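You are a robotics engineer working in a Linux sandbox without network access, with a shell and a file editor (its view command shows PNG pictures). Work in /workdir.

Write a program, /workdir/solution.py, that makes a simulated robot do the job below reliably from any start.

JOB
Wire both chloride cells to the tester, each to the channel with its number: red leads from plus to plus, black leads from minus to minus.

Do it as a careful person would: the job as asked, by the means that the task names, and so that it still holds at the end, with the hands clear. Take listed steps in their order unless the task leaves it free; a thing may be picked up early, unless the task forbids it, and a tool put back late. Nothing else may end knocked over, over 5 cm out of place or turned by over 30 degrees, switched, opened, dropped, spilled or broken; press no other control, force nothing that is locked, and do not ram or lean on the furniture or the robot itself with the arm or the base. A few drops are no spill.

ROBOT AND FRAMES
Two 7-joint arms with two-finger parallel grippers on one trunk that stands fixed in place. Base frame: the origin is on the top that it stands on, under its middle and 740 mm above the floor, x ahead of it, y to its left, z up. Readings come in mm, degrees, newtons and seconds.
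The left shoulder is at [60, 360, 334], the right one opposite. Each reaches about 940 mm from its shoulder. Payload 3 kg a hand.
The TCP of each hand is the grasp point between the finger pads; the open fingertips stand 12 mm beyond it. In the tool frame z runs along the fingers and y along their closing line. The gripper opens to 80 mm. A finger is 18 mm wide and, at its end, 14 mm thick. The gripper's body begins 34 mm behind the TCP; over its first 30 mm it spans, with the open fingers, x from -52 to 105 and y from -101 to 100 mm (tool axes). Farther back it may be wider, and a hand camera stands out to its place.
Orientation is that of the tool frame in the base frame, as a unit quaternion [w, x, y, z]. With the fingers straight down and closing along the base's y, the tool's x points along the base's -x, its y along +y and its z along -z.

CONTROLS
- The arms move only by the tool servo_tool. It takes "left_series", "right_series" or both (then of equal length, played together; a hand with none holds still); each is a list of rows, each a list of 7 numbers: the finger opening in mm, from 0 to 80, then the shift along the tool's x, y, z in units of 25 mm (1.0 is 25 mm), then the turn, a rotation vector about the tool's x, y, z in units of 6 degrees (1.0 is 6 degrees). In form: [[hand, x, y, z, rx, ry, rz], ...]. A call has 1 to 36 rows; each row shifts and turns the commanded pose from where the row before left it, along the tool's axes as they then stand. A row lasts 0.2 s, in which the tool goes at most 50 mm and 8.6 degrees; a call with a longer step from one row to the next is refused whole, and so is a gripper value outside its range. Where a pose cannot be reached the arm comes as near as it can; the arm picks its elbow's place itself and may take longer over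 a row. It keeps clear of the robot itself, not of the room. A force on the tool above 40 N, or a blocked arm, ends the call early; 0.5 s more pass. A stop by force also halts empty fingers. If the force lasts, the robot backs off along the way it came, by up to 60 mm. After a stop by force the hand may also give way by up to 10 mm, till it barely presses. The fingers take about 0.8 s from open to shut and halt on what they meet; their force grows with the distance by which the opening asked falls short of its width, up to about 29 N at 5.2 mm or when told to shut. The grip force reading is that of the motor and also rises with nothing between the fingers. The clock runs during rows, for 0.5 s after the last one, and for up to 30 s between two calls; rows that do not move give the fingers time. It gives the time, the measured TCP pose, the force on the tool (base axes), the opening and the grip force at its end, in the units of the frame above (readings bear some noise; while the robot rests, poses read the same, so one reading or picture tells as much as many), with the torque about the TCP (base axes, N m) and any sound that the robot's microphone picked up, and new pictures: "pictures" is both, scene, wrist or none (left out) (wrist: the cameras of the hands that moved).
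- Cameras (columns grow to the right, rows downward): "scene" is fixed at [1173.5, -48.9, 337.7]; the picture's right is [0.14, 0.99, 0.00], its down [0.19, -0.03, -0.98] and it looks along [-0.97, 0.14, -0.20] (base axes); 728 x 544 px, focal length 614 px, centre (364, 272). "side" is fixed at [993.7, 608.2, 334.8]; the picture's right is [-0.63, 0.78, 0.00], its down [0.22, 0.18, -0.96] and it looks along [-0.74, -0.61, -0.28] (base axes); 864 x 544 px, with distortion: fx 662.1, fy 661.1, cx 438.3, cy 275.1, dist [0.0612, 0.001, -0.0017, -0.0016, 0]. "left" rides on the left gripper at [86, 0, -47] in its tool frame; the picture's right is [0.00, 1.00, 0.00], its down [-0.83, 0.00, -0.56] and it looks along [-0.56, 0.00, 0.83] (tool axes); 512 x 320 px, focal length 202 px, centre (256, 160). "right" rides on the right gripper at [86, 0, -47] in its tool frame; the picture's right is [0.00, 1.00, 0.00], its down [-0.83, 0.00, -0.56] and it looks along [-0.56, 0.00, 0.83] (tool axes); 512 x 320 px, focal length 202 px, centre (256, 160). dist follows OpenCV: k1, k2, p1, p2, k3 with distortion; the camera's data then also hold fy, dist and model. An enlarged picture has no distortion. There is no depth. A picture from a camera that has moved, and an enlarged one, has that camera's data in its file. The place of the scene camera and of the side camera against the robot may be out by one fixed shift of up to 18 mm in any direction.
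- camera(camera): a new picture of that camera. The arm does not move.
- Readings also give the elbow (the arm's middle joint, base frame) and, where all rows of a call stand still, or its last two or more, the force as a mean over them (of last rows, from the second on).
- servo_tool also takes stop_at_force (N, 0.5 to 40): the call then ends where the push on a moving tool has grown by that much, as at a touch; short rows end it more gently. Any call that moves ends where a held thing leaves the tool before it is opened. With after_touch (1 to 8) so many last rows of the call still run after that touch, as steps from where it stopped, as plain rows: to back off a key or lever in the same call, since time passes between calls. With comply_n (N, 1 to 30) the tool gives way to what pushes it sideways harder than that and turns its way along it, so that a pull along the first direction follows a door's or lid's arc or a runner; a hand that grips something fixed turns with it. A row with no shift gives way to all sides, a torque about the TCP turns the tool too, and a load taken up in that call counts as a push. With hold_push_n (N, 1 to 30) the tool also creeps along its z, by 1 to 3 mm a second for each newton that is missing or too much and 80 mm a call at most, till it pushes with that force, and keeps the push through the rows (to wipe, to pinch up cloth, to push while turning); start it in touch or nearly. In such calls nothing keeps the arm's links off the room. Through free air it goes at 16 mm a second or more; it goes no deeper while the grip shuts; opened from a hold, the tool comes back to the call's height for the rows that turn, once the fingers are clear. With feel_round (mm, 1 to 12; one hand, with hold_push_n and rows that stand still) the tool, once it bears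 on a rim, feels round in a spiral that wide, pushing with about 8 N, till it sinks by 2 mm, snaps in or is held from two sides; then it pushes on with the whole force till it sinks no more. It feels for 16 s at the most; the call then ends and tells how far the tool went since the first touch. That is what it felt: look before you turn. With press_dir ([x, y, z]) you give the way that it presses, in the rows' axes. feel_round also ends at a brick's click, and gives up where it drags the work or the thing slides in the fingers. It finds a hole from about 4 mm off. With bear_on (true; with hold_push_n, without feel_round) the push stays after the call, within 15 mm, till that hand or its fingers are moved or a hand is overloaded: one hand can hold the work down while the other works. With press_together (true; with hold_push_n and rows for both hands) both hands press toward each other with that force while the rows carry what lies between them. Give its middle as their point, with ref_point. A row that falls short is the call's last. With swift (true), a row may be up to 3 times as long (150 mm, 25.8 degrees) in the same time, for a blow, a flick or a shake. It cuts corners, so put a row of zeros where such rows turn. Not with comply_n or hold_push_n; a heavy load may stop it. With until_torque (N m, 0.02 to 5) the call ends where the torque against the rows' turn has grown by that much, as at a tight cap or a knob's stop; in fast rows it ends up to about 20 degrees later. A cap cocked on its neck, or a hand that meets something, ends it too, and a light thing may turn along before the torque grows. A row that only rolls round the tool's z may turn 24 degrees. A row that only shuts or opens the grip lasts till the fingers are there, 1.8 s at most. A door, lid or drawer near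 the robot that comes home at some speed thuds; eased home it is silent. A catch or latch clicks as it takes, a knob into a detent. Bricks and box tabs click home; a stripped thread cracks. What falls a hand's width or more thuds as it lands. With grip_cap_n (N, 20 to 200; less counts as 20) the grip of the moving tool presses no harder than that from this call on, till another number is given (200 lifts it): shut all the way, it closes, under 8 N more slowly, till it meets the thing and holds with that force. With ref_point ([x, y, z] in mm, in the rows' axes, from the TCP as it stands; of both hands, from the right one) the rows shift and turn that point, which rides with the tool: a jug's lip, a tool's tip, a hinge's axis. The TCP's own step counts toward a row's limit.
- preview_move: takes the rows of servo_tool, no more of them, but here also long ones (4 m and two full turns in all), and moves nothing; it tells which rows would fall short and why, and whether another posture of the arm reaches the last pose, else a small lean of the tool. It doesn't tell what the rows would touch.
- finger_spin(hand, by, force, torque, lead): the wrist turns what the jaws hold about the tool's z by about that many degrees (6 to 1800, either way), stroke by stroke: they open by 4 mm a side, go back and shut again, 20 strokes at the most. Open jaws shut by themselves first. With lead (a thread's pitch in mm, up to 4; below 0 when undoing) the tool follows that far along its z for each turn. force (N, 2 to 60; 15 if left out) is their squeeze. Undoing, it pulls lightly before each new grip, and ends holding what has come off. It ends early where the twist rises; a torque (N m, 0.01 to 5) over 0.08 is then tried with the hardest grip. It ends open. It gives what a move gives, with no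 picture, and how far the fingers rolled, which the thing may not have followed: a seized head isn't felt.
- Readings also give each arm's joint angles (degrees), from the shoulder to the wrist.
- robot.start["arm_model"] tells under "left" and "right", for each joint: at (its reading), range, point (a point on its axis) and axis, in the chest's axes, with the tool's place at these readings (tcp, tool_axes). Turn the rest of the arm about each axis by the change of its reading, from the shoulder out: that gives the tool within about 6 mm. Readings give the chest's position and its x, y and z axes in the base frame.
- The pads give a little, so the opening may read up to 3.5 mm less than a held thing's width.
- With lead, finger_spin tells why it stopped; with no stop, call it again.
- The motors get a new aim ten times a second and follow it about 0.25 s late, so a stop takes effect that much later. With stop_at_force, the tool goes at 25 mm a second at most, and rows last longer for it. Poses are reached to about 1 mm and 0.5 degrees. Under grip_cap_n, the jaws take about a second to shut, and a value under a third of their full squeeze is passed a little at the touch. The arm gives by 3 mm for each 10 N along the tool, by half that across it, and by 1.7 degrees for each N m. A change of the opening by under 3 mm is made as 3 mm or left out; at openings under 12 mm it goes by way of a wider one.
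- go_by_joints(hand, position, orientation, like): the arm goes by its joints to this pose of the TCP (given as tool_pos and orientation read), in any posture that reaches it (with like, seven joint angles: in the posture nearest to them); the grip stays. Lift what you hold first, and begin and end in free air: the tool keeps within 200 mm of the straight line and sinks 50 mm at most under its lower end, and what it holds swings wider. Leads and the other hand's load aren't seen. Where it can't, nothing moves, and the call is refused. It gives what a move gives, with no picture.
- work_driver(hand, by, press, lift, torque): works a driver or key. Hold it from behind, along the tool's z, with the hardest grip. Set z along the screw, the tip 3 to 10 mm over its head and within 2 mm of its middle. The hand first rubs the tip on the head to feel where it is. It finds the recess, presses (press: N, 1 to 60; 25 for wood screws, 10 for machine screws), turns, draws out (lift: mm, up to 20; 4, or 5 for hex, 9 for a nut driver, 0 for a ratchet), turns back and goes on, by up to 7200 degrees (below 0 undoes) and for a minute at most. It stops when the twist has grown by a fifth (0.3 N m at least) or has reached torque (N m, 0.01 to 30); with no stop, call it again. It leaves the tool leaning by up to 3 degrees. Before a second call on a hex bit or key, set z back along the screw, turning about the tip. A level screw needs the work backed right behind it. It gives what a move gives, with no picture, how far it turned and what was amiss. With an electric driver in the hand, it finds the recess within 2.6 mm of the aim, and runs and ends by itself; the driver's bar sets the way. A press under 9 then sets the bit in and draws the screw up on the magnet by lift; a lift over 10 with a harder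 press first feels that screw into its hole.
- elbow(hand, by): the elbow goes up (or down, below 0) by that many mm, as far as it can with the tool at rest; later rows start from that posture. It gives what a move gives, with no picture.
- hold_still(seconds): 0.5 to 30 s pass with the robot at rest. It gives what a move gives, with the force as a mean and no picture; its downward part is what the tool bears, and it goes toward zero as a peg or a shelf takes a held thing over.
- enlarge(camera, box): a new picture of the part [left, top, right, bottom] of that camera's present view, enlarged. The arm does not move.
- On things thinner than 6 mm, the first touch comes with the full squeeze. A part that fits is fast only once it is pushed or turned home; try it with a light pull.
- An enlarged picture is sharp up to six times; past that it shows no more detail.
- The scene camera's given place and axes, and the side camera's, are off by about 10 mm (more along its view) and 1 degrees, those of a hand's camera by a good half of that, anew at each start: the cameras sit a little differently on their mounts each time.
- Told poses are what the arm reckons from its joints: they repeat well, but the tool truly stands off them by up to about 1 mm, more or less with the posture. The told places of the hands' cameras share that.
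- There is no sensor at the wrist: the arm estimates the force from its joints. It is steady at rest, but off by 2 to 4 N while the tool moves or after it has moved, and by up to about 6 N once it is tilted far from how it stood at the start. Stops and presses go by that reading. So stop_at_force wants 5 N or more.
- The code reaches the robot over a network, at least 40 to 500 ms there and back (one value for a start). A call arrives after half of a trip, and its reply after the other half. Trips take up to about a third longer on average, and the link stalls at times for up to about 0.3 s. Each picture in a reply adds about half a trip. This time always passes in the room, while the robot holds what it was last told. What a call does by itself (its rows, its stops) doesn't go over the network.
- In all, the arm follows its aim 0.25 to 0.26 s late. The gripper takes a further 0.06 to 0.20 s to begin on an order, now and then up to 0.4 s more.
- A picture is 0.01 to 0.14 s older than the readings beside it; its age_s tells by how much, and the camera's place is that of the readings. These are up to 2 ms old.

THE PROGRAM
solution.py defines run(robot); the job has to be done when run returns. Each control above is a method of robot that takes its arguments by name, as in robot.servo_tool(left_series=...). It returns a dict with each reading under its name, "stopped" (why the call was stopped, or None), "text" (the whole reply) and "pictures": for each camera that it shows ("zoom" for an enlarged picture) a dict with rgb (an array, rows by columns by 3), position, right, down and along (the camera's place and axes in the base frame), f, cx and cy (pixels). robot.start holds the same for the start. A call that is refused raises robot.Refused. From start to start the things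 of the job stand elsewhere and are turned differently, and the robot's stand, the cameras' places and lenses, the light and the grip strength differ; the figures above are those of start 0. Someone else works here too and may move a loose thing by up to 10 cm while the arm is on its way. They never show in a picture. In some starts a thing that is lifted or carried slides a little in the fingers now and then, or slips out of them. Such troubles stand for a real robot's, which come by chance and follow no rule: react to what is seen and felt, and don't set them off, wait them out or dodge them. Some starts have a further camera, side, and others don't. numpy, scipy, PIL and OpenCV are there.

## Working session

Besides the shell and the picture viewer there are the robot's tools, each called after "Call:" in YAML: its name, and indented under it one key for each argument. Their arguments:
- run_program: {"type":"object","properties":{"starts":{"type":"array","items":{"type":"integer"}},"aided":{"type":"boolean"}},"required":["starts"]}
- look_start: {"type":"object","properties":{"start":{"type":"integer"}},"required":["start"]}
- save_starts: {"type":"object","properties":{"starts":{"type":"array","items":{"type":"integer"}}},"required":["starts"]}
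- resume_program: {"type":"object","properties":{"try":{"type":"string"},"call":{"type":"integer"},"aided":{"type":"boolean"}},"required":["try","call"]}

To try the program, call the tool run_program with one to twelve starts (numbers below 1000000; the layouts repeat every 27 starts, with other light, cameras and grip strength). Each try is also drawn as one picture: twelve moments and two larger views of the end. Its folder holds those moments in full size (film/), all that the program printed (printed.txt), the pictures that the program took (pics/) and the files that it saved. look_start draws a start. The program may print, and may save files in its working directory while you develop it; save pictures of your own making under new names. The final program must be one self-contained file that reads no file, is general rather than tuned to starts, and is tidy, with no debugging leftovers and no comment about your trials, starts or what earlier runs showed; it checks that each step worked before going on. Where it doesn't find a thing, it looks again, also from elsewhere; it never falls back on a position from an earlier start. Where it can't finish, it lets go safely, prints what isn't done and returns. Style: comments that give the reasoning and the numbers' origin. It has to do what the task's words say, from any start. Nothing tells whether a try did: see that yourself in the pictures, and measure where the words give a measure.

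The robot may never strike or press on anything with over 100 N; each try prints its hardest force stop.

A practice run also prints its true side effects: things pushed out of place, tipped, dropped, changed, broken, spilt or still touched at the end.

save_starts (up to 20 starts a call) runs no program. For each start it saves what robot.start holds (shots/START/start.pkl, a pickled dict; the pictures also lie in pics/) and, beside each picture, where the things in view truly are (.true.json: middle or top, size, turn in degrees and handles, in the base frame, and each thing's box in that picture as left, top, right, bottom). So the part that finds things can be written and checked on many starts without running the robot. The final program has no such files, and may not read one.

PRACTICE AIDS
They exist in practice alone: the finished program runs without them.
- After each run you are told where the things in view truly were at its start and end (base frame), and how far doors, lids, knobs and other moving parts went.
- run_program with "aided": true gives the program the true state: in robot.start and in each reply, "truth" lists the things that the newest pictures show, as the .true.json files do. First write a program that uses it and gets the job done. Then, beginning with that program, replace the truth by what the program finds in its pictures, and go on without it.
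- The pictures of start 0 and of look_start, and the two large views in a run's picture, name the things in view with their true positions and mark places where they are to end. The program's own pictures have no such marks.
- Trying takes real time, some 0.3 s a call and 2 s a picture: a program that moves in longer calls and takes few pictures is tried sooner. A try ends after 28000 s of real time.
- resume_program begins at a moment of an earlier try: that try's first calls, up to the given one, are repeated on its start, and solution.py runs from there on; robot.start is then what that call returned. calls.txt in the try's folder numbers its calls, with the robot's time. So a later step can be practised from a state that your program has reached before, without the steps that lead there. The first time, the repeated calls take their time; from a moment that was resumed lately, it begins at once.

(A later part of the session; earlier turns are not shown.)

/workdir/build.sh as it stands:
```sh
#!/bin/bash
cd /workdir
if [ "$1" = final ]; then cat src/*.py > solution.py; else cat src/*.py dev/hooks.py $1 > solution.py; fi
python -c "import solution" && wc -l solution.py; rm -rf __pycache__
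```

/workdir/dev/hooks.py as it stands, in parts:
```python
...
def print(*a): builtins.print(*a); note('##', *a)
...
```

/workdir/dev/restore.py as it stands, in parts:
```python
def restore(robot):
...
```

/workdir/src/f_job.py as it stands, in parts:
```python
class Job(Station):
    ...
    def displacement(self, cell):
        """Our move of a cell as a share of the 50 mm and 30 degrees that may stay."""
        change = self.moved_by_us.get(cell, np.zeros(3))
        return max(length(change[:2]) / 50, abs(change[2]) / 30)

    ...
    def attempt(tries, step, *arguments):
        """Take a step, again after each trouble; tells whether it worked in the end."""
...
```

```bash
cd /workdir; cat dev/mkresume.py; tail -12 runs/024_start55/log.txt | cut -c1-150; tail -5 runs/024_start55/calls.txt | cut -c1-150
```

```text
"""mkresume.py RUN CALL: writes dev/restore.py, which rebuilds the Job's state at that call."""
import sys,re,glob,pickle,numpy as np
run,call=sys.argv[1],int(sys.argv[2])
lines=[l for l in open(f'runs/{run}/log.txt') if int(l.split()[1][1:])<=call]
vmax=int(lines[-1].split()[2][1:])
mounts={}; arm=None
side={}
for l in lines:
    m=re.search(r' v(\d+)      ([lr]) ',l)
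    if m: arm=m[2]; side[int(m[1])+1]=arm
for f in sorted(glob.glob(f'runs/{run}/v*.pkl')):
    n=int(f.split('/v')[1][:3])
    if n>vmax: break
    p=pickle.load(open(f,'rb')); mounts[side.get(n,arm)]=p['mount'].tolist(); H=[(bool(t),h.tolist()) for t,h in p['housings']]
seated=sorted({m[1] for l in lines for m in [re.search(r'(?:confirm|inspect) \[(.*?)\] -> (None|-?[01]\.)',l)] if m and not ('inspect' in l and m[2]=='None')})
spots={}
for l in lines:
    m=re.search(r'find_lead \[Wire\((.*?)\)\] -> .*?Plug\(. \[(.*?)\]',l)
    if m: spots[m[1]]=[float(x) for x in m[2].split()]+[6.5]
w=[l for l in lines if re.search(r'      [lr] ',l) and ' w' in l][-1]
open('dev/restore.py','w').write(f'''
def restore(robot):
    job = Job(robot); _job.append(job); _calls[0] = {call}
    robot.start.setdefault("pictures", {{}})
    for a in job.arms:
        a.mount = np.array({mounts}[a.name[0]])
        robot.start["pictures"][a.name] = robot.camera(camera=a.name)["pictures"][a.name]
        a.opening = 80.0 if a.width > 70 else GRIP_OPENING
    job.arm = job.arms[{int(arm=="l")}]
    hs = [Housing(TESTER if t else CELL, p) for t, p in {H}]
    job.tester, job.cells = hs[0], sorted(hs[1:], key=lambda h: h.pose[1])
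    for number, cell, side in zip((1, 2), job.cells, (-1, 1)):
        for index, (colour, pole) in enumerate(zip(COLOURS, ("minus", "plus"))):
            ports = [Port(f"cell {{number}} {{pole}}", cell, index), Port(f"channel {{number}} {{pole}}", job.tester, index + 1 + side)]
            job.wires.append(Wire(colour, sorted(ports, key=lambda port: port.plug().front[1])))
    for port in job.ports: port.seated = port.name in {seated}
    for w in job.wires: w.spot = np.array({spots}.get(w.ports[0].name, w.middle))
    return job
''')
print(open('dev/restore.py').read()[-700:])
 676.9 c381 v115 follow_housing [H[ 237.5 -143.1   -0.4]] -> None
 676.9 c382 v116 inspect [cell 1 minus] -> -0.8
 676.9 c382 v116 confirm [cell 1 minus] -> None
 679.9 c383 v116      l move<travel<inspect 9 [401.9  49.8  84.2] y-0.7 l40.2 w24.1 F [-1.2  2.  -0.8]  
 679.9 c384 v117 follow_housing [H[316.3 150.3  -0.3]] -> None
 679.9 c385 v118 inspect [channel 1 minus] -> -1.0
 679.9 c385 v118 confirm [channel 1 minus] -> None
 679.9 c385 v118 put_back [H[ 237.8 -143.    -0.4]] -> None
 679.9 c385 v118 put_back [H[322.6 408.4  -8.3]] -> None
 679.9 c385 v118 work [] -> []
 684.4 c386 v118      l move<travel<park 16 [427.8 560.  291. ] y-0.0 l40.0 w24.1 F [-2.1  3.1 -1.1]  
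 684.4 c386 v118 ## Both cells are wired to their channels.
382 677.4 s enlarge
383 679.9 s servo_tool
384 680.1 s camera
385 680.4 s enlarge
386 684.4 s servo_tool
```

```bash
cd /workdir; python dev/mkresume.py 024_start55 383 >/dev/null; cat > tmp/x1.py <<'E'

def run(robot):
    job = restore(robot)
    cell = job.cells[0]
    job.moved_by_us[cell] = np.array([0.0, -40.0, -24.0]) * 1.4
    print(job.displacement(cell), cell.pose)
    print(job.attempt(3, job.put_back, cell))
    print(job.displacement(cell), cell.pose)
    job.attempt(1, job.withdraw)
E
cat dev/restore.py tmp/x1.py > tmp/x.py; ./build.sh tmp/x.py
```

```text
1881 solution.py
```

Call:
resume_program:
  try: "024_start55"
  call: 383
  aided: true

```text
start 55: the program ran to its end; ended at 702 s after 13 calls; force stops 0; side effects: none; picture: runs/025_start55/film.png
truly, at the start (base frame, mm): black lead middle [470.0, -68.0, 3.0]; black plug middle [349.0, -80.0, 7.0], turned 66.0 degrees; black plug middle [402.0, 39.0, 7.0], turned 60.0 degrees; red lead middle [492.0, 72.0, 4.0]; red plug middle [414.0, -27.0, 7.0], turned 114.0 degrees; red plug middle [370.0, 105.0, 7.0], turned 104.0 degrees; black lead middle [493.0, 255.0, 3.0]; black plug middle [377.0, 215.0, 7.0], turned 78.0 degrees; black plug middle [401.0, 337.0, 7.0], turned 79.0 degrees; red lead middle [607.0, 287.0, -1.0]; red plug middle [494.0, 238.0, 7.0], turned 84.0 degrees; red plug middle [509.0, 359.0, 6.0], turned 84.0 degrees; chloride cell middle [255.0, 415.0, 72.0], turned 80.0 degrees
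truly, at the end (base frame, mm): black lead middle [389.0, -54.0, 22.0]; black plug middle [264.0, -142.0, 45.0], turned 107.0 degrees; black plug middle [326.0, 51.0, 45.0], turned 90.0 degrees; red lead middle [377.0, 17.0, 28.0]; red plug middle [238.0, -51.0, 45.0], turned 107.0 degrees; red plug middle [326.0, 113.0, 45.0], turned 90.0 degrees; black lead middle [425.0, 267.0, 22.0]; black plug middle [326.0, 187.0, 45.0], turned 90.0 degrees; black plug middle [326.0, 359.0, 45.0], turned 82.0 degrees; red lead middle [428.0, 349.0, 26.0]; red plug middle [327.0, 249.0, 45.0], turned 90.0 degrees; red plug middle [339.0, 453.0, 45.0], turned 82.0 degrees; chloride cell middle [256.0, 417.0, 72.0], turned 82.0 degrees
1.12 [ 237.8 -143.    -0.4]
True
0.662103856348811 [ 241.1 -100.1   16.7]
```

```bash
cd /workdir; ./build.sh
```

```text
1854 solution.py
```

Call:
run_program:
  starts: [58,85,110,82,87,88,59,62,65,70,90,81]
  aided: true

```text
start 58: the program ran to its end; ended at 679 s after 390 calls; force stops 0; side effects: none; picture: runs/026_start58/film.png
truly, at the start (base frame, mm): black lead middle [568.0, -349.0, 2.0]; black plug middle [451.0, -387.0, 7.0], turned 77.0 degrees; black plug middle [478.0, -266.0, 7.0], turned 77.0 degrees; red lead middle [526.0, -106.0, 3.0]; red plug middle [466.0, -198.0, 7.0], turned 109.0 degrees; red plug middle [394.0, -101.0, 7.0], turned 113.0 degrees; black lead middle [543.0, -116.0, 4.0]; black plug middle [406.0, -133.0, 7.0], turned 72.0 degrees; black plug middle [493.0, -5.0, 7.0], turned 60.0 degrees; red lead middle [515.0, 124.0, 3.0]; red plug middle [397.0, 91.0, 7.0], turned 75.0 degrees; red plug middle [428.0, 211.0, 7.0], turned 75.0 degrees; chloride cell middle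 [258.0, -397.0, 72.0], turned 105.0 degrees; chloride cell middle [207.0, 120.0, 72.0], turned 84.0 degrees
truly, at the end (base frame, mm): black lead middle [435.0, -331.0, 22.0]; black plug middle [349.0, -433.0, 45.0], turned 100.0 degrees; black plug middle [328.0, -249.0, 45.0], turned 90.0 degrees; red lead middle [431.0, -258.0, 23.0]; red plug middle [331.0, -340.0, 45.0], turned 100.0 degrees; red plug middle [327.0, -187.0, 45.0], turned 90.0 degrees; black lead middle [408.0, -10.0, 23.0]; black plug middle [326.0, -113.0, 45.0], turned 90.0 degrees; black plug middle [299.0, 78.0, 45.0], turned 95.0 degrees; red lead middle [397.0, 67.0, 23.0]; red plug middle [326.0, -51.0, 45.0], turned 90.0 degrees; red plug middle [291.0, 173.0, 45.0], turned 95.0 degrees; chloride cell middle [264.0, -399.0, 72.0], turned 100.0 degrees
connect: the fingers did not get hold of the lead
connect: the fingers did not get hold of the lead
connect: the fingers did not get hold of the lead
connect: the fingers did not get hold of the lead
connect: the fingers did not get hold of the lead
connect: the fingers did not get hold of the lead
Both cells are wired to their channels.

start 85: the program ran to its end; ended at 718 s after 397 calls; force stops 1, the hardest at 40 N; side effects: none; picture: runs/026_start85/film.png
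truly, at the start (base frame, mm): black lead middle [568.0, -349.0, 2.0]; black plug middle [451.0, -387.0, 7.0], turned 77.0 degrees; black plug middle [478.0, -266.0, 7.0], turned 77.0 degrees; red lead middle [526.0, -106.0, 3.0]; red plug middle [466.0, -198.0, 7.0], turned 109.0 degrees; red plug middle [394.0, -101.0, 7.0], turned 113.0 degrees; black lead middle [543.0, -116.0, 4.0]; black plug middle [406.0, -133.0, 7.0], turned 72.0 degrees; black plug middle [493.0, -5.0, 7.0], turned 60.0 degrees; red lead middle [515.0, 124.0, 3.0]; red plug middle [397.0, 91.0, 7.0], turned 75.0 degrees; red plug middle [428.0, 211.0, 7.0], turned 75.0 degrees; chloride cell middle [258.0, -397.0, 72.0], turned 105.0 degrees
truly, at the end (base frame, mm): black lead middle [434.0, -329.0, 23.0]; black plug middle [345.0, -430.0, 45.0], turned 101.0 degrees; black plug middle [326.0, -249.0, 45.0], turned 90.0 degrees; red lead middle [429.0, -256.0, 25.0]; red plug middle [328.0, -337.0, 45.0], turned 101.0 degrees; red plug middle [326.0, -187.0, 45.0], turned 90.0 degrees; black lead middle [408.0, -7.0, 25.0]; black plug middle [328.0, -113.0, 45.0], turned 90.0 degrees; black plug middle [298.0, 82.0, 45.0], turned 95.0 degrees; red lead middle [396.0, 70.0, 25.0]; red plug middle [326.0, -51.0, 45.0], turned 90.0 degrees; red plug middle [290.0, 177.0, 45.0], turned 94.0 degrees; chloride cell middle [262.0, -398.0, 72.0], turned 101.0 degrees
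connect: the fingers did not get hold of the lead
connect: the fingers did not get hold of the lead
connect: the fingers did not get hold of the lead
connect: the fingers did not get hold of the lead
connect: the fingers did not get hold of the lead
connect: the fingers did not get hold of the lead
Both cells are wired to their channels.

start 110: the program ran to its end; ended at 545 s after 313 calls; force stops 0; side effects: none; picture: runs/026_start110/film.png
truly, at the start (base frame, mm): black lead middle [514.0, -317.0, 3.0]; black plug middle [457.0, -426.0, 7.0], turned 122.0 degrees; black plug middle [391.0, -321.0, 7.0], turned 122.0 degrees; red lead middle [538.0, -86.0, 4.0]; red plug middle [468.0, -188.0, 7.0], turned 118.0 degrees; red plug middle [421.0, -83.0, 7.0], turned 121.0 degrees; black lead middle [525.0, 26.0, 3.0]; black plug middle [421.0, -25.0, 7.0], turned 82.0 degrees; black plug middle [419.0, 96.0, 7.0], turned 84.0 degrees; red lead middle [518.0, 262.0, 3.0]; red plug middle [410.0, 205.0, 7.0], turned 88.0 degrees; red plug middle [415.0, 328.0, 7.0], turned 88.0 degrees; chloride cell middle [257.0, 220.0, 72.0], turned 71.0 degrees; chloride cell middle [241.0, -321.0, 72.0], turned 91.0 degrees
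truly, at the end (base frame, mm): black lead middle [416.0, -260.0, 27.0]; black plug middle [318.0, -366.0, 45.0], turned 91.0 degrees; black plug middle [328.0, -149.0, 45.0], turned 90.0 degrees; red lead middle [419.0, -186.0, 22.0]; red plug middle [317.0, -271.0, 45.0], turned 91.0 degrees; red plug middle [326.0, -87.0, 45.0], turned 90.0 degrees; black lead middle [427.0, 68.0, 22.0]; black plug middle [326.0, -13.0, 45.0], turned 90.0 degrees; black plug middle [330.0, 160.0, 45.0], turned 79.0 degrees; red lead middle [433.0, 142.0, 26.0]; red plug middle [326.0, 49.0, 45.0], turned 90.0 degrees; red plug middle [348.0, 253.0, 45.0], turned 79.0 degrees; chloride cell middle [241.0, -321.0, 72.0], turned 91.0 degrees; chloride cell middle [264.0, 221.0, 72.0], turned 79.0 degrees
Both cells are wired to their channels.

start 82: the program ran to its end; ended at 646 s after 349 calls; force stops 0; side effects: none; picture: runs/026_start82/film.png
truly, at the start (base frame, mm): black lead middle [470.0, -68.0, 3.0]; black plug middle [349.0, -80.0, 7.0], turned 66.0 degrees; black plug middle [402.0, 39.0, 7.0], turned 60.0 degrees; red lead middle [492.0, 72.0, 4.0]; red plug middle [414.0, -27.0, 7.0], turned 113.0 degrees; red plug middle [370.0, 105.0, 7.0], turned 104.0 degrees; black lead middle [493.0, 255.0, 3.0]; black plug middle [377.0, 215.0, 7.0], turned 78.0 degrees; black plug middle [401.0, 336.0, 7.0], turned 78.0 degrees; red lead middle [607.0, 287.0, -1.0]; red plug middle [494.0, 237.0, 7.0], turned 84.0 degrees; red plug middle [510.0, 359.0, 6.0], turned 84.0 degrees; chloride cell middle [255.0, 415.0, 72.0], turned 80.0 degrees
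truly, at the end (base frame, mm): black lead middle [367.0, -82.0, 24.0]; black plug middle [247.0, -191.0, 45.0], turned 91.0 degrees; black plug middle [326.0, 51.0, 45.0], turned 90.0 degrees; red lead middle [375.0, -8.0, 27.0]; red plug middle [246.0, -96.0, 45.0], turned 90.0 degrees; red plug middle [328.0, 113.0, 45.0], turned 90.0 degrees; black lead middle [425.0, 263.0, 22.0]; black plug middle [326.0, 187.0, 45.0], turned 90.0 degrees; black plug middle [328.0, 359.0, 45.0], turned 83.0 degrees; red lead middle [428.0, 347.0, 25.0]; red plug middle [327.0, 249.0, 45.0], turned 90.0 degrees; red plug middle [339.0, 453.0, 45.0], turned 83.0 degrees; chloride cell middle [257.0, 416.0, 72.0], turned 83.0 degrees
Both cells are wired to their channels.

start 87: the program ran to its end; ended at 472 s after 287 calls; force stops 0; side effects: none; picture: runs/026_start87/film.png
truly, at the start (base frame, mm): black lead middle [492.0, -128.0, 3.0]; black plug middle [377.0, -171.0, 7.0], turned 80.0 degrees; black plug middle [398.0, -49.0, 7.0], turned 80.0 degrees; red lead middle [524.0, -35.0, 4.0]; red plug middle [438.0, -122.0, 6.0], turned 106.0 degrees; red plug middle [405.0, -3.0, 7.0], turned 105.0 degrees; black lead middle [498.0, 189.0, 3.0]; black plug middle [403.0, 110.0, 7.0], turned 99.0 degrees; black plug middle [383.0, 232.0, 7.0], turned 99.0 degrees; red lead middle [461.0, 393.0, 3.0]; red plug middle [367.0, 316.0, 7.0], turned 99.0 degrees; red plug middle [347.0, 438.0, 7.0], turned 99.0 degrees; chloride cell middle [235.0, -226.0, 72.0], turned 95.0 degrees; chloride cell middle [236.0, 314.0, 72.0], turned 78.0 degrees
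truly, at the end (base frame, mm): black lead middle [414.0, -162.0, 25.0]; black plug middle [317.0, -271.0, 45.0], turned 93.0 degrees; black plug middle [327.0, -49.0, 45.0], turned 90.0 degrees; red lead middle [417.0, -83.0, 25.0]; red plug middle [312.0, -176.0, 45.0], turned 93.0 degrees; red plug middle [326.0, 13.0, 45.0], turned 90.0 degrees; black lead middle [419.0, 174.0, 23.0]; black plug middle [326.0, 87.0, 45.0], turned 90.0 degrees; black plug middle [315.0, 264.0, 45.0], turned 86.0 degrees; red lead middle [419.0, 253.0, 25.0]; red plug middle [326.0, 149.0, 45.0], turned 90.0 degrees; red plug middle [324.0, 359.0, 45.0], turned 86.0 degrees; chloride cell middle [243.0, 317.0, 72.0], turned 86.0 degrees; chloride cell middle [238.0, -227.0, 72.0], turned 93.0 degrees
Both cells are wired to their channels.

start 88: the program ran to its end; ended at 791 s after 394 calls; force stops 0; side effects: none; picture: runs/026_start88/film.png
truly, at the start (base frame, mm): black lead middle [540.0, -200.0, 4.0]; black plug middle [418.0, -213.0, 7.0], turned 65.0 degrees; black plug middle [469.0, -99.0, 7.0], turned 64.0 degrees; red lead middle [504.0, -98.0, 3.0]; red plug middle [393.0, -150.0, 7.0], turned 85.0 degrees; red plug middle [403.0, -26.0, 7.0], turned 82.0 degrees; black lead middle [487.0, 29.0, 3.0]; black plug middle [364.0, 38.0, 7.0], turned 55.0 degrees; black plug middle [435.0, 139.0, 7.0], turned 55.0 degrees; red lead middle [507.0, 292.0, 3.0]; red plug middle [386.0, 272.0, 7.0], turned 69.0 degrees; red plug middle [430.0, 388.0, 7.0], turned 69.0 degrees; chloride cell middle [256.0, 264.0, 72.0], turned 78.0 degrees; chloride cell middle [247.0, -276.0, 72.0], turned 102.0 degrees
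truly, at the end (base frame, mm): black lead middle [422.0, -204.0, 29.0]; black plug middle [329.0, -315.0, 45.0], turned 97.0 degrees; black plug middle [326.0, -99.0, 45.0], turned 90.0 degrees; red lead middle [417.0, -127.0, 23.0]; red plug middle [317.0, -221.0, 45.0], turned 97.0 degrees; red plug middle [326.0, -37.0, 45.0], turned 90.0 degrees; black lead middle [425.0, 113.0, 22.0]; black plug middle [326.0, 37.0, 45.0], turned 90.0 degrees; black plug middle [324.0, 204.0, 45.0], turned 80.0 degrees; red lead middle [430.0, 194.0, 24.0]; red plug middle [326.0, 99.0, 45.0], turned 90.0 degrees; red plug middle [342.0, 297.0, 45.0], turned 80.0 degrees; chloride cell middle [247.0, -277.0, 72.0], turned 97.0 degrees; chloride cell middle [258.0, 264.0, 72.0], turned 80.0 degrees
Both cells are wired to their channels.

start 59: the program ran to its end; ended at 701 s after 320 calls; force stops 0; side effects: none; picture: runs/026_start59/film.png
truly, at the start (base frame, mm): black lead middle [562.0, -106.0, 4.0]; black plug middle [472.0, -186.0, 7.0], turned 104.0 degrees; black plug middle [444.0, -69.0, 6.0], turned 97.0 degrees; red lead middle [491.0, -86.0, 3.0]; red plug middle [367.0, -88.0, 7.0], turned 60.0 degrees; red plug middle [431.0, 18.0, 7.0], turned 63.0 degrees; black lead middle [506.0, 97.0, 3.0]; black plug middle [383.0, 93.0, 7.0], turned 61.0 degrees; black plug middle [443.0, 202.0, 7.0], turned 61.0 degrees; red lead middle [559.0, 342.0, 3.0]; red plug middle [460.0, 270.0, 7.0], turned 96.0 degrees; red plug middle [448.0, 394.0, 7.0], turned 96.0 degrees; chloride cell middle [263.0, 320.0, 72.0], turned 94.0 degrees; chloride cell middle [228.0, -248.0, 72.0], turned 120.0 degrees
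truly, at the end (base frame, mm): black lead middle [410.0, -165.0, 21.0]; black plug middle [322.0, -294.0, 45.0], turned 105.0 degrees; black plug middle [326.0, -49.0, 45.0], turned 90.0 degrees; red lead middle [405.0, -87.0, 25.0]; red plug middle [298.0, -203.0, 45.0], turned 105.0 degrees; red plug middle [326.0, 13.0, 45.0], turned 90.0 degrees; black lead middle [430.0, 180.0, 22.0]; black plug middle [327.0, 87.0, 45.0], turned 90.0 degrees; black plug middle [343.0, 278.0, 45.0], turned 94.0 degrees; red lead middle [422.0, 260.0, 27.0]; red plug middle [326.0, 149.0, 45.0], turned 90.0 degrees; red plug middle [337.0, 373.0, 45.0], turned 94.0 degrees; chloride cell middle [263.0, 320.0, 72.0], turned 94.0 degrees; chloride cell middle [236.0, -268.0, 72.0], turned 105.0 degrees
Both cells are wired to their channels.

start 62: the program ran to its end; ended at 565 s after 305 calls; force stops 0; side effects: none; picture: runs/026_start62/film.png
truly, at the start (base frame, mm): black lead middle [508.0, -204.0, 3.0]; black plug middle [389.0, -234.0, 7.0], turned 74.0 degrees; black plug middle [423.0, -116.0, 7.0], turned 74.0 degrees; red lead middle [508.0, 105.0, 3.0]; red plug middle [414.0, 34.0, 7.0], turned 97.0 degrees; red plug middle [391.0, 152.0, 7.0], turned 93.0 degrees; black lead middle [537.0, 124.0, 4.0]; black plug middle [421.0, 81.0, 7.0], turned 83.0 degrees; black plug middle [442.0, 199.0, 7.0], turned 80.0 degrees; red lead middle [479.0, 506.0, 3.0]; red plug middle [397.0, 415.0, 7.0], turned 108.0 degrees; red plug middle [359.0, 534.0, 7.0], turned 108.0 degrees; chloride cell middle [270.0, 406.0, 72.0], turned 89.0 degrees
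truly, at the end (base frame, mm): black lead middle [359.0, -85.0, 26.0]; black plug middle [237.0, -178.0, 45.0], turned 73.0 degrees; black plug middle [326.0, 51.0, 45.0], turned 90.0 degrees; red lead middle [384.0, -7.0, 25.0]; red plug middle [265.0, -88.0, 45.0], turned 73.0 degrees; red plug middle [326.0, 113.0, 45.0], turned 90.0 degrees; black lead middle [435.0, 267.0, 22.0]; black plug middle [327.0, 187.0, 45.0], turned 90.0 degrees; black plug middle [345.0, 356.0, 45.0], turned 88.0 degrees; red lead middle [433.0, 347.0, 28.0]; red plug middle [326.0, 249.0, 45.0], turned 90.0 degrees; red plug middle [348.0, 451.0, 45.0], turned 89.0 degrees; chloride cell middle [270.0, 406.0, 72.0], turned 89.0 degrees
Both cells are wired to their channels.

start 65: the program ran to its end; ended at 522 s after 298 calls; force stops 0; side effects: none; picture: runs/026_start65/film.png
truly, at the start (base frame, mm): black lead middle [446.0, -546.0, 3.0]; black plug middle [323.0, -545.0, 7.0], turned 59.0 degrees; black plug middle [386.0, -439.0, 7.0], turned 59.0 degrees; red lead middle [480.0, -233.0, 3.0]; red plug middle [381.0, -304.0, 7.0], turned 96.0 degrees; red plug middle [369.0, -181.0, 7.0], turned 96.0 degrees; black lead middle [556.0, -171.0, 4.0]; black plug middle [446.0, -227.0, 6.0], turned 88.0 degrees; black plug middle [454.0, -104.0, 7.0], turned 87.0 degrees; red lead middle [450.0, 141.0, 3.0]; red plug middle [369.0, 49.0, 7.0], turned 108.0 degrees; red plug middle [330.0, 166.0, 7.0], turned 108.0 degrees; chloride cell middle [254.0, -420.0, 72.0], turned 98.0 degrees; chloride cell middle [189.0, 116.0, 72.0], turned 93.0 degrees
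truly, at the end (base frame, mm): black lead middle [427.0, -351.0, 26.0]; black plug middle [337.0, -456.0, 45.0], turned 98.0 degrees; black plug middle [327.0, -249.0, 45.0], turned 90.0 degrees; red lead middle [424.0, -271.0, 22.0]; red plug middle [323.0, -362.0, 45.0], turned 98.0 degrees; red plug middle [326.0, -187.0, 45.0], turned 90.0 degrees; black lead middle [393.0, 3.0, 25.0]; black plug middle [327.0, -113.0, 45.0], turned 90.0 degrees; black plug middle [279.0, 94.0, 45.0], turned 101.0 degrees; red lead middle [374.0, 81.0, 28.0]; red plug middle [326.0, -51.0, 45.0], turned 90.0 degrees; red plug middle [260.0, 187.0, 45.0], turned 102.0 degrees; chloride cell middle [254.0, -420.0, 72.0], turned 98.0 degrees
Both cells are wired to their channels.

start 70: the program ran to its end; ended at 673 s after 314 calls; force stops 0; side effects: none; picture: runs/026_start70/film.png
truly, at the start (base frame, mm): black lead middle [544.0, 43.0, 3.0]; black plug middle [483.0, -64.0, 7.0], turned 120.0 degrees; black plug middle [421.0, 43.0, 7.0], turned 120.0 degrees; red lead middle [470.0, 52.0, 4.0]; red plug middle [364.0, -9.0, 7.0], turned 90.0 degrees; red plug middle [364.0, 115.0, 7.0], turned 90.0 degrees; black lead middle [554.0, 210.0, 3.0]; black plug middle [453.0, 140.0, 7.0], turned 94.0 degrees; black plug middle [444.0, 264.0, 7.0], turned 94.0 degrees; red lead middle [473.0, 466.0, 3.0]; red plug middle [386.0, 380.0, 7.0], turned 105.0 degrees; red plug middle [355.0, 500.0, 7.0], turned 105.0 degrees; chloride cell middle [236.0, 414.0, 72.0], turned 94.0 degrees; chloride cell middle [211.0, -116.0, 72.0], turned 109.0 degrees
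truly, at the end (base frame, mm): black lead middle [411.0, -55.0, 23.0]; black plug middle [310.0, -159.0, 45.0], turned 92.0 degrees; black plug middle [326.0, 51.0, 45.0], turned 90.0 degrees; red lead middle [415.0, 21.0, 24.0]; red plug middle [308.0, -64.0, 45.0], turned 92.0 degrees; red plug middle [326.0, 113.0, 45.0], turned 90.0 degrees; black lead middle [418.0, 283.0, 23.0]; black plug middle [327.0, 187.0, 45.0], turned 90.0 degrees; black plug middle [315.0, 372.0, 45.0], turned 94.0 degrees; red lead middle [409.0, 362.0, 26.0]; red plug middle [327.0, 249.0, 45.0], turned 90.0 degrees; red plug middle [308.0, 467.0, 45.0], turned 94.0 degrees; chloride cell middle [236.0, 414.0, 72.0], turned 94.0 degrees
Both cells are wired to their channels.

start 90: the program ran to its end; ended at 577 s after 305 calls; force stops 0; side effects: none; picture: runs/026_start90/film.png
truly, at the start (base frame, mm): black lead middle [594.0, -264.0, 1.0]; black plug middle [474.0, -283.0, 7.0], turned 69.0 degrees; black plug middle [518.0, -168.0, 7.0], turned 69.0 degrees; red lead middle [519.0, 53.0, 3.0]; red plug middle [406.0, 6.0, 7.0], turned 82.0 degrees; red plug middle [423.0, 129.0, 7.0], turned 82.0 degrees; black lead middle [545.0, 128.0, 4.0]; black plug middle [442.0, 60.0, 7.0], turned 95.0 degrees; black plug middle [436.0, 183.0, 7.0], turned 93.0 degrees; red lead middle [622.0, 332.0, -5.0]; red plug middle [541.0, 241.0, 7.0], turned 108.0 degrees; red plug middle [504.0, 358.0, 6.0], turned 108.0 degrees; chloride cell middle [263.0, 302.0, 72.0], turned 87.0 degrees
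truly, at the end (base frame, mm): black lead middle [409.0, -164.0, 25.0]; black plug middle [311.0, -272.0, 45.0], turned 90.0 degrees; black plug middle [326.0, -49.0, 45.0], turned 90.0 degrees; red lead middle [415.0, -86.0, 25.0]; red plug middle [311.0, -177.0, 45.0], turned 90.0 degrees; red plug middle [326.0, 13.0, 45.0], turned 90.0 degrees; black lead middle [431.0, 163.0, 22.0]; black plug middle [326.0, 87.0, 45.0], turned 90.0 degrees; black plug middle [337.0, 250.0, 45.0], turned 87.0 degrees; red lead middle [432.0, 244.0, 26.0]; red plug middle [328.0, 149.0, 45.0], turned 90.0 degrees; red plug middle [343.0, 345.0, 45.0], turned 87.0 degrees; chloride cell middle [263.0, 302.0, 72.0], turned 87.0 degrees; chloride cell middle [235.0, -224.0, 72.0], turned 90.0 degrees
Both cells are wired to their channels.

start 81: the program ran to its end; ended at 523 s after 311 calls; force stops 0; side effects: none; picture: runs/026_start81/film.png
truly, at the start (base frame, mm): black lead middle [509.0, -234.0, 3.0]; black plug middle [408.0, -304.0, 7.0], turned 94.0 degrees; black plug middle [399.0, -181.0, 7.0], turned 94.0 degrees; red lead middle [492.0, 121.0, 4.0]; red plug middle [425.0, 19.0, 7.0], turned 116.0 degrees; red plug middle [369.0, 129.0, 7.0], turned 117.0 degrees; black lead middle [551.0, 26.0, 3.0]; black plug middle [447.0, -40.0, 7.0], turned 92.0 degrees; black plug middle [443.0, 84.0, 7.0], turned 92.0 degrees; red lead middle [534.0, 419.0, 3.0]; red plug middle [477.0, 310.0, 7.0], turned 122.0 degrees; red plug middle [411.0, 415.0, 7.0], turned 122.0 degrees; chloride cell middle [242.0, 318.0, 72.0], turned 88.0 degrees
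truly, at the end (base frame, mm): black lead middle [415.0, -151.0, 23.0]; black plug middle [313.0, -249.0, 45.0], turned 93.0 degrees; black plug middle [326.0, -49.0, 45.0], turned 90.0 degrees; red lead middle [419.0, -72.0, 25.0]; red plug middle [310.0, -154.0, 45.0], turned 93.0 degrees; red plug middle [327.0, 13.0, 45.0], turned 90.0 degrees; black lead middle [419.0, 179.0, 22.0]; black plug middle [326.0, 87.0, 45.0], turned 90.0 degrees; black plug middle [317.0, 268.0, 45.0], turned 88.0 degrees; red lead middle [416.0, 255.0, 26.0]; red plug middle [326.0, 149.0, 45.0], turned 90.0 degrees; red plug middle [319.0, 363.0, 45.0], turned 88.0 degrees; chloride cell middle [242.0, 318.0, 72.0], turned 88.0 degrees
connect: the left hand was stopped: stopped in row 3 (left hand): the held thing left the tool; the commanded pose is now the measured one
Both cells are wired to their channels.
```

```bash
cd /workdir; ls; ls tmp | head -50; cat tmp/lg.sh; wc -l src/*.py; ls -d */ | head -5; ls runs 2>/dev/null | tail -30
```

```text
build.sh
dev
log.txt
pics
runs
shots
solution.py
src
start0
tmp
a.png
cands.pkl
cross.pkl
ed.py
edge.py
geo.py
init0.png
init1.png
initial.py
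lg.sh
ll.sh
m1.png
m2.png
m3.png
mont.py
moved.py
o.png
p1.py
p2.py
pushes.sh
rleft.png
rright.png
src_v1
src_v2
src_v3
src_v4
src_v5
stats.py
t1.py
t2.py
t3.py
t4.py
t_empty.py
t_fit.py
t_fit2.py
t_held.py
t_link.py
t_loop.py
t_port.py
t_push.py
v.png
v2.png
view.py
x.py
x1.py
xleft.pkl
xright.pkl
#!/bin/bash
# high-level log of a run: lg.sh run [from] [to]
grep -E -v '^ *[0-9.]+ c[0-9]+ v[0-9]+      [lr] ' runs/$1/log.txt | awk -v a=${2:-0} -v b=${3:-99999} '$1>=a && $1<=b' | grep -v -E 'plug_grip|fit_held|loose_ends|follow_housing|(in_the_way|tangle|confirm|find_hole|pinch|relocate) .*-> None|inspect .*-> -?[01]\.|push_home.*True' | cut -c1-${4:-170}
  136 src/a_head.py
  243 src/b_vision.py
  301 src/c_leads.py
  196 src/d_motion.py
  286 src/e_station.py
  619 src/f_job.py
 1781 total
dev/
pics/
runs/
shots/
src/
023_start34
023_start35
023_start38
023_start43
023_start6
024_start2
024_start27
024_start29
024_start54
024_start55
024_start56
024_start57
024_start58
024_start60
024_start61
024_start63
024_start83
025_start55
026_start110
026_start58
026_start59
026_start62
026_start65
026_start70
026_start81
026_start82
026_start85
026_start87
026_start88
026_start90
```

```bash
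cd /workdir; cat src/a_head.py src/d_motion.py
```

```text
"""Wire two chloride cells to the channels of the tester with four banana leads.

The sockets face away from the robot and lie only 45 mm above the bench, so a plug is
picked with the hand leaning back by 40 degrees and is pushed in with the same lean: the
hand's body then stays in front of the housing and its camera passes over the top.
Everything is found with the hand cameras, whose mounts are first calibrated on the
tester, which is bolted down.

Units are mm, degrees and newtons, in the base frame.  The yaw of a housing is the
direction in which its sockets face, and the yaw of a plug points from its pin to its
cord, so that a seated plug has the yaw of its housing.
"""
import itertools
from dataclasses import dataclass

import cv2
import numpy as np
from scipy.ndimage import map_coordinates
from scipy.spatial.transform import Rotation

UP = np.array([0.0, 0.0, 1.0])
COLOURS = ("black", "red")

# The parts' dimensions, measured by triangulation from calibrated hand camera pictures.
SOCKET_Z = 45.0
DISC_RADIUS = 12.3           # the coloured disc round a socket
PIN = 18.0                   # a plug: pin, cylindrical body, conical boot, then the cord
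BODY = 30.0
BOOT = 10.0
BODY_RADIUS = 6.5
BOOT_RADII = (4.45, 3.05)
CORD = 335.0                 # from boot to boot
BENCH = (285.0, 600.0)       # its edges, before and beside the middle of the tester's face


@dataclass(frozen=True)
class Build:
    """The shape of a housing; sideways measures count from the middle of its face."""
    half_width: float
    depth: float
    height: float
    sockets: tuple           # minus (black) and plus (red) alternate
    label_at: float          # two blue labels, this far to either side
    label_half: float
    label_z: tuple
    digit_at: float          # the number's place, from the middle of its label
    digit_height: float


TESTER = Build(135.0, 110.0, 125.0, (-99.0, -37.0, 37.0, 99.0), 68.0, 50.0, (81.8, 101.7), 39.6, 11.7)
CELL = Build(70.0, 130.0, 130.0, (-47.5, 47.5), 47.5, 22.5, (98.8, 116.8), 15.4, 8.2)


class Trouble(Exception):
    """A step did not work; the caller looks again and tries anew."""


def turn(axis, degrees):
    return Rotation.from_euler(axis, degrees, degrees=True).as_matrix()


def heading(yaw):
    return np.array([np.cos(np.radians(yaw)), np.sin(np.radians(yaw)), 0.0])


def yaw_of(vector):
    return float(np.degrees(np.arctan2(vector[1], vector[0])))


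def wrap(degrees):
    return (degrees + 180.0) % 360.0 - 180.0


def length(vectors):
    return np.linalg.norm(vectors, axis=-1)


def unit(vectors):
    return vectors / np.maximum(length(vectors), 1e-9)[..., None]


def grid(*axes):
    """All combinations of the given coordinates, one point to a row."""
    return np.stack(np.meshgrid(*axes, indexing="ij"), -1).reshape(-1, len(axes)).astype(float)


def corners(low, high):
    return grid(*zip(low, high))


class Housing:
    """The tester or a cell.  Its pose is (x, y, yaw) of the foot of its face's middle."""

    def __init__(self, build, pose):
        self.build = build
        self.pose = np.array(pose, float)

    @property
    def yaw(self):
        return float(self.pose[2])

    @property
    def middle(self):
        return self.place([-self.build.depth / 2, 0.0, 0.0])

    def place(self, local):
        """From (out of the face, sideways, up) to the base frame."""
        c, s = heading(self.yaw)[:2]
        return np.asarray(local, float) @ [[c, s, 0], [-s, c, 0], [0, 0, 1]] + [*self.pose[:2], 0]

    def local(self, points):
        c, s = heading(self.yaw)[:2]
        return (np.asarray(points, float) - [*self.pose[:2], 0]) @ [[c, -s, 0], [s, c, 0], [0, 0, 1]]

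    def socket(self, index):
        return self.place([0.0, self.build.sockets[index], SOCKET_Z])

    def blocks(self):
        """The solid as boxes (low corner, high corner) in its own frame."""
        b = self.build
        shell = ([-b.depth, -b.half_width, 0], [0, b.half_width, b.height])
        if b is TESTER:
            return [shell, ([-95, -160, 0], [-15, 160, 26])]                # with its brackets
        return [shell, ([-122, -78, 8], [-8, 78, 122]), ([-74, -57, 0], [-56, 57, 145])]  # nuts, caps


@dataclass
class Plug:
    colour: str
    front: np.ndarray        # the middle of the body's front face, where the pin begins
    yaw: float
    score: float = 1.0

    def at(self, back):
        """The point on the axis so far behind the front face."""
        return self.front + back * heading(self.yaw)


# -------------------------------------------------------------------------------- motion

# A lying plug can be taken with up to 45 degrees of lean before the hand's body meets the
# bench, and the camera clears the housings at a socket from 30 degrees on.
LEAN = 40.0
TRAVEL_Z = 74.0              # the TCP's height at which fingers and plug pass over seated plugs
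CAMERA = np.array([86.0, 0.0, -47.0])        # in the tool frame; close enough to aim with
CAMERA_TILT = 34.0           # the line of sight from the tool's z, toward the fingers


@dataclass
class Pose:
    """A hand pose.  At yaw 0 the fingers close along y, and a lean points them at the robot."""
    position: np.ndarray
    yaw: float
    lean: float = LEAN

    @classmethod
    def with_camera_at(cls, position, yaw, lean):
        pose = cls(np.array(position, float), yaw, lean)
        return pose.moved(-pose.axes @ CAMERA)

    @classmethod
    def pinching(cls, point, yaw, lean=LEAN):
        """With the fingertips' lowest edge on the bench at this point."""
        pose = cls(np.array([*point[:2], 0.0]), yaw, lean)
        return pose.moved(-pose.axes @ [-9.0 if lean > 0 else 0.0, 0.0, 12.0])

    @property
    def axes(self):
        return turn("z", self.yaw) @ turn("y", self.lean) @ np.diag([-1.0, 1.0, -1.0])

    def place(self, local):
        return self.position + np.asarray(local) @ self.axes.T

    def moved(self, shift):
        return Pose(self.position + shift, self.yaw, self.lean)

    def backed(self, distance):
        """Drawn back along the fingers."""
        return self.moved(-distance * self.axes[:, 2])

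    def raised_to(self, z):
        return self.moved(UP * max(z - self.position[2], 0.0))

    def steps_to(self, goal, step, angle=7.0):
        shift, yaw, lean = goal.position - self.position, goal.yaw - self.yaw, goal.lean - self.lean
        count = int(np.ceil(max(length(shift) / step, np.hypot(yaw, lean) / angle, 1)))
        return [Pose(self.position + k * shift, self.yaw + k * yaw, self.lean + k * lean)
                for k in np.arange(1, count + 1) / count]


def surface(low, high):
    """Points on the faces of a box, at most 12 mm apart."""
    points = grid(*(np.linspace(a, b, int(np.ceil(abs(b - a) / 12)) + 1) for a, b in zip(low, high)))
    return points[np.any(np.isclose(points, low) | np.isclose(points, high), 1)]


# Boxes round the hand in the tool frame, within the given span: the body's narrow and wide
# part, the box on its back, the camera with its bracket, and the wrist.
HAND = np.vstack([surface(*box) for box in (
    ([-21, -102, -60], [21, 102, -34]), ([-31, -102, -105], [31, 102, -60]), ([-54, -18, -84], [-31, 18, -46]),
    ([68, -24, -85], [105, 24, -52]), ([31, -24, -110], [85, 24, -80]), ([-55, -55, -210], [55, 55, -105]))])
FINGER = np.vstack([surface([-9, 0, -10], [9, 14, 12]), surface([-10, 0, -34], [10, 27, -10])])


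def hand_points(opening):
    finger = FINGER + [0, opening / 2, 0]
    return np.vstack([HAND, finger, finger * [1, -1, 1]])


def clearance(points, obstacles):
    """The least distance from these points to any (housing, boxes in its frame)."""
    least = np.inf
    for housing, boxes in obstacles:
        local = housing.local(points)
        for low, high in boxes:
            least = min(least, length(np.maximum(np.maximum(low - local, local - high), 0)).min())
    return least


class Arm:
    """One arm with its camera; side is 1 for the left and -1 for the right."""

    def __init__(self, robot, name, side):
        self.robot, self.name, self.side = robot, name, side
        self.reading = robot.start
        self.mount = np.zeros(6)
        self.opening = 80.0
        self.parking = Pose(np.array([430.0, side * 560.0, 290.0]), 0.0)

    def read(self, quantity):
        return np.array(self.reading[f"{self.name}_{quantity}"], float)

    @property
    def axes(self):
        return Rotation.from_quat(np.roll(self.read("orientation"), -1)).as_matrix()

    @property
    def pose(self):
        x, y, z = self.axes.T
        return Pose(self.read("tool_pos"), wrap(yaw_of(y) - 90), float(np.degrees(np.arctan2(x[2], -z[2]))))

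    @property
    def width(self):
        return float(self.read("gripper_width"))

    def spare_reach(self, pose):
        """How far inside the arm's range a pose lies.

        From the arm model: the last joint's axis is 207 mm behind the TCP and 88 mm beside
        the wrist's centre, which can be 260 to 700 mm from the shoulder.
        """
        arm = pose.place(np.array([0, 0, -207.0])) - [60, self.side * 360, 334]
        along = arm @ pose.axes[:, 2]
        distance = np.hypot(along, np.sqrt(arm @ arm - along ** 2) - 88)
        return min(700 - distance, distance - 260)

    def call(self, control, **arguments):
        try:
            return control(**arguments)
        except self.robot.Refused as refusal:
            raise Trouble(f"a call was refused: {refusal}") from refusal

    def play(self, rows, force=None, **options):
        """Rows of shift and turn, ended by a rise in force; tells why they were stopped, if they were."""
        if force:
            options["stop_at_force"] = force
        series = [[self.opening, *map(float, row)] for row in rows]
        self.reading = self.call(self.robot.servo_tool, **{f"{self.name}_series": series}, **options)
        return self.reading["stopped"]

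    def rows_through(self, goals, step):
        """Rows from the measured pose, so that what the last move fell short is made good."""
        pose, axes, rows = self.pose, self.axes, []
        for goal in goals:
            for following in pose.steps_to(goal, step):
                rows.append([*(following.position - pose.position) @ axes / 25,
                             *Rotation.from_matrix(axes.T @ following.axes).as_rotvec(degrees=True) / 6])
                pose, axes = following, following.axes
        return rows

    def move(self, *goals, step=40.0, force=None):
        """Through free air, step mm to a row."""
        rows = self.rows_through(goals, step)
        for first in range(0, len(rows), 36):
            stopped = self.play(rows[first:first + 36], force)
            if stopped:
                raise Trouble(f"the {self.name} hand was stopped: {stopped}")
        if length(self.pose.position - goals[-1].position) > 12:
            raise Trouble(f"the {self.name} hand fell short of its goal")

    def settle(self, goal):
        """Go to a pose close by and make good what friction in the joints holds back."""
        for _ in range(3):
            if self.play(self.rows_through([goal], 10.0) + [[0] * 6]):
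                raise Trouble(f"the {self.name} hand met something")
            if length(self.pose.position - goal.position) < 0.6:
                break

    def nudge(self, shift, step, force=None):
        """Shift the commanded pose, which keeps up a push; true if a force ended the move."""
        count = int(np.clip(np.ceil(length(shift) / step), 1, 36))
        return bool(self.play([[*shift @ self.axes / 25 / count, 0, 0, 0]] * count, force))

    def twist(self, axis, point, degrees):
        """Five times to and fro about an axis through a point in the tool frame."""
        turns = np.diff([0, 1, 0, -1] * 5 + [0]) * degrees / 6
        self.play([[0, 0, 0, *k * axis @ self.axes] for k in turns], ref_point=[float(v) for v in point])

    def heard(self, sound):
        return sound in str(self.reading.get("heard"))

    def grip(self, opening):
        self.opening = float(opening)
        self.play([[0] * 6] * 3)

    def look(self, at=None, zoom=1.0):
        """A picture, enlarged round a point if one is given."""
        if at is None:
            return View(self.call(self.robot.camera, camera=self.name)["pictures"][self.name], self.mount)
        picture = self.robot.start["pictures"][self.name]
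        size = np.array(picture["rgb"].shape[1::-1])
        right, down, along = (self.axes @ turn("y", -CAMERA_TILT) @ turn("z", 90)).T
        ray = at - self.pose.position - self.axes @ (CAMERA + turn("y", -CAMERA_TILT) @ turn("z", 90) @ self.mount[:3])
        half = size / 2 / zoom
        middle = np.clip(size / 2 + picture["f"] * np.array([ray @ right, ray @ down]) / (ray @ along), half, size - half)
        box = [int(v) for v in (*(middle - half), *(middle + half))]
        return View(self.call(self.robot.enlarge, camera=self.name, box=box)["pictures"]["zoom"], self.mount)

    def finger_shadows(self):
        """Solids that safely cover the fingers, to mask them in a picture."""
        inner = self.width / 2
        return [self.pose.place(corners([-12, side * (inner - 4), -34], [12, side * (inner + 30), 15])) for side in (-1, 1)]
```

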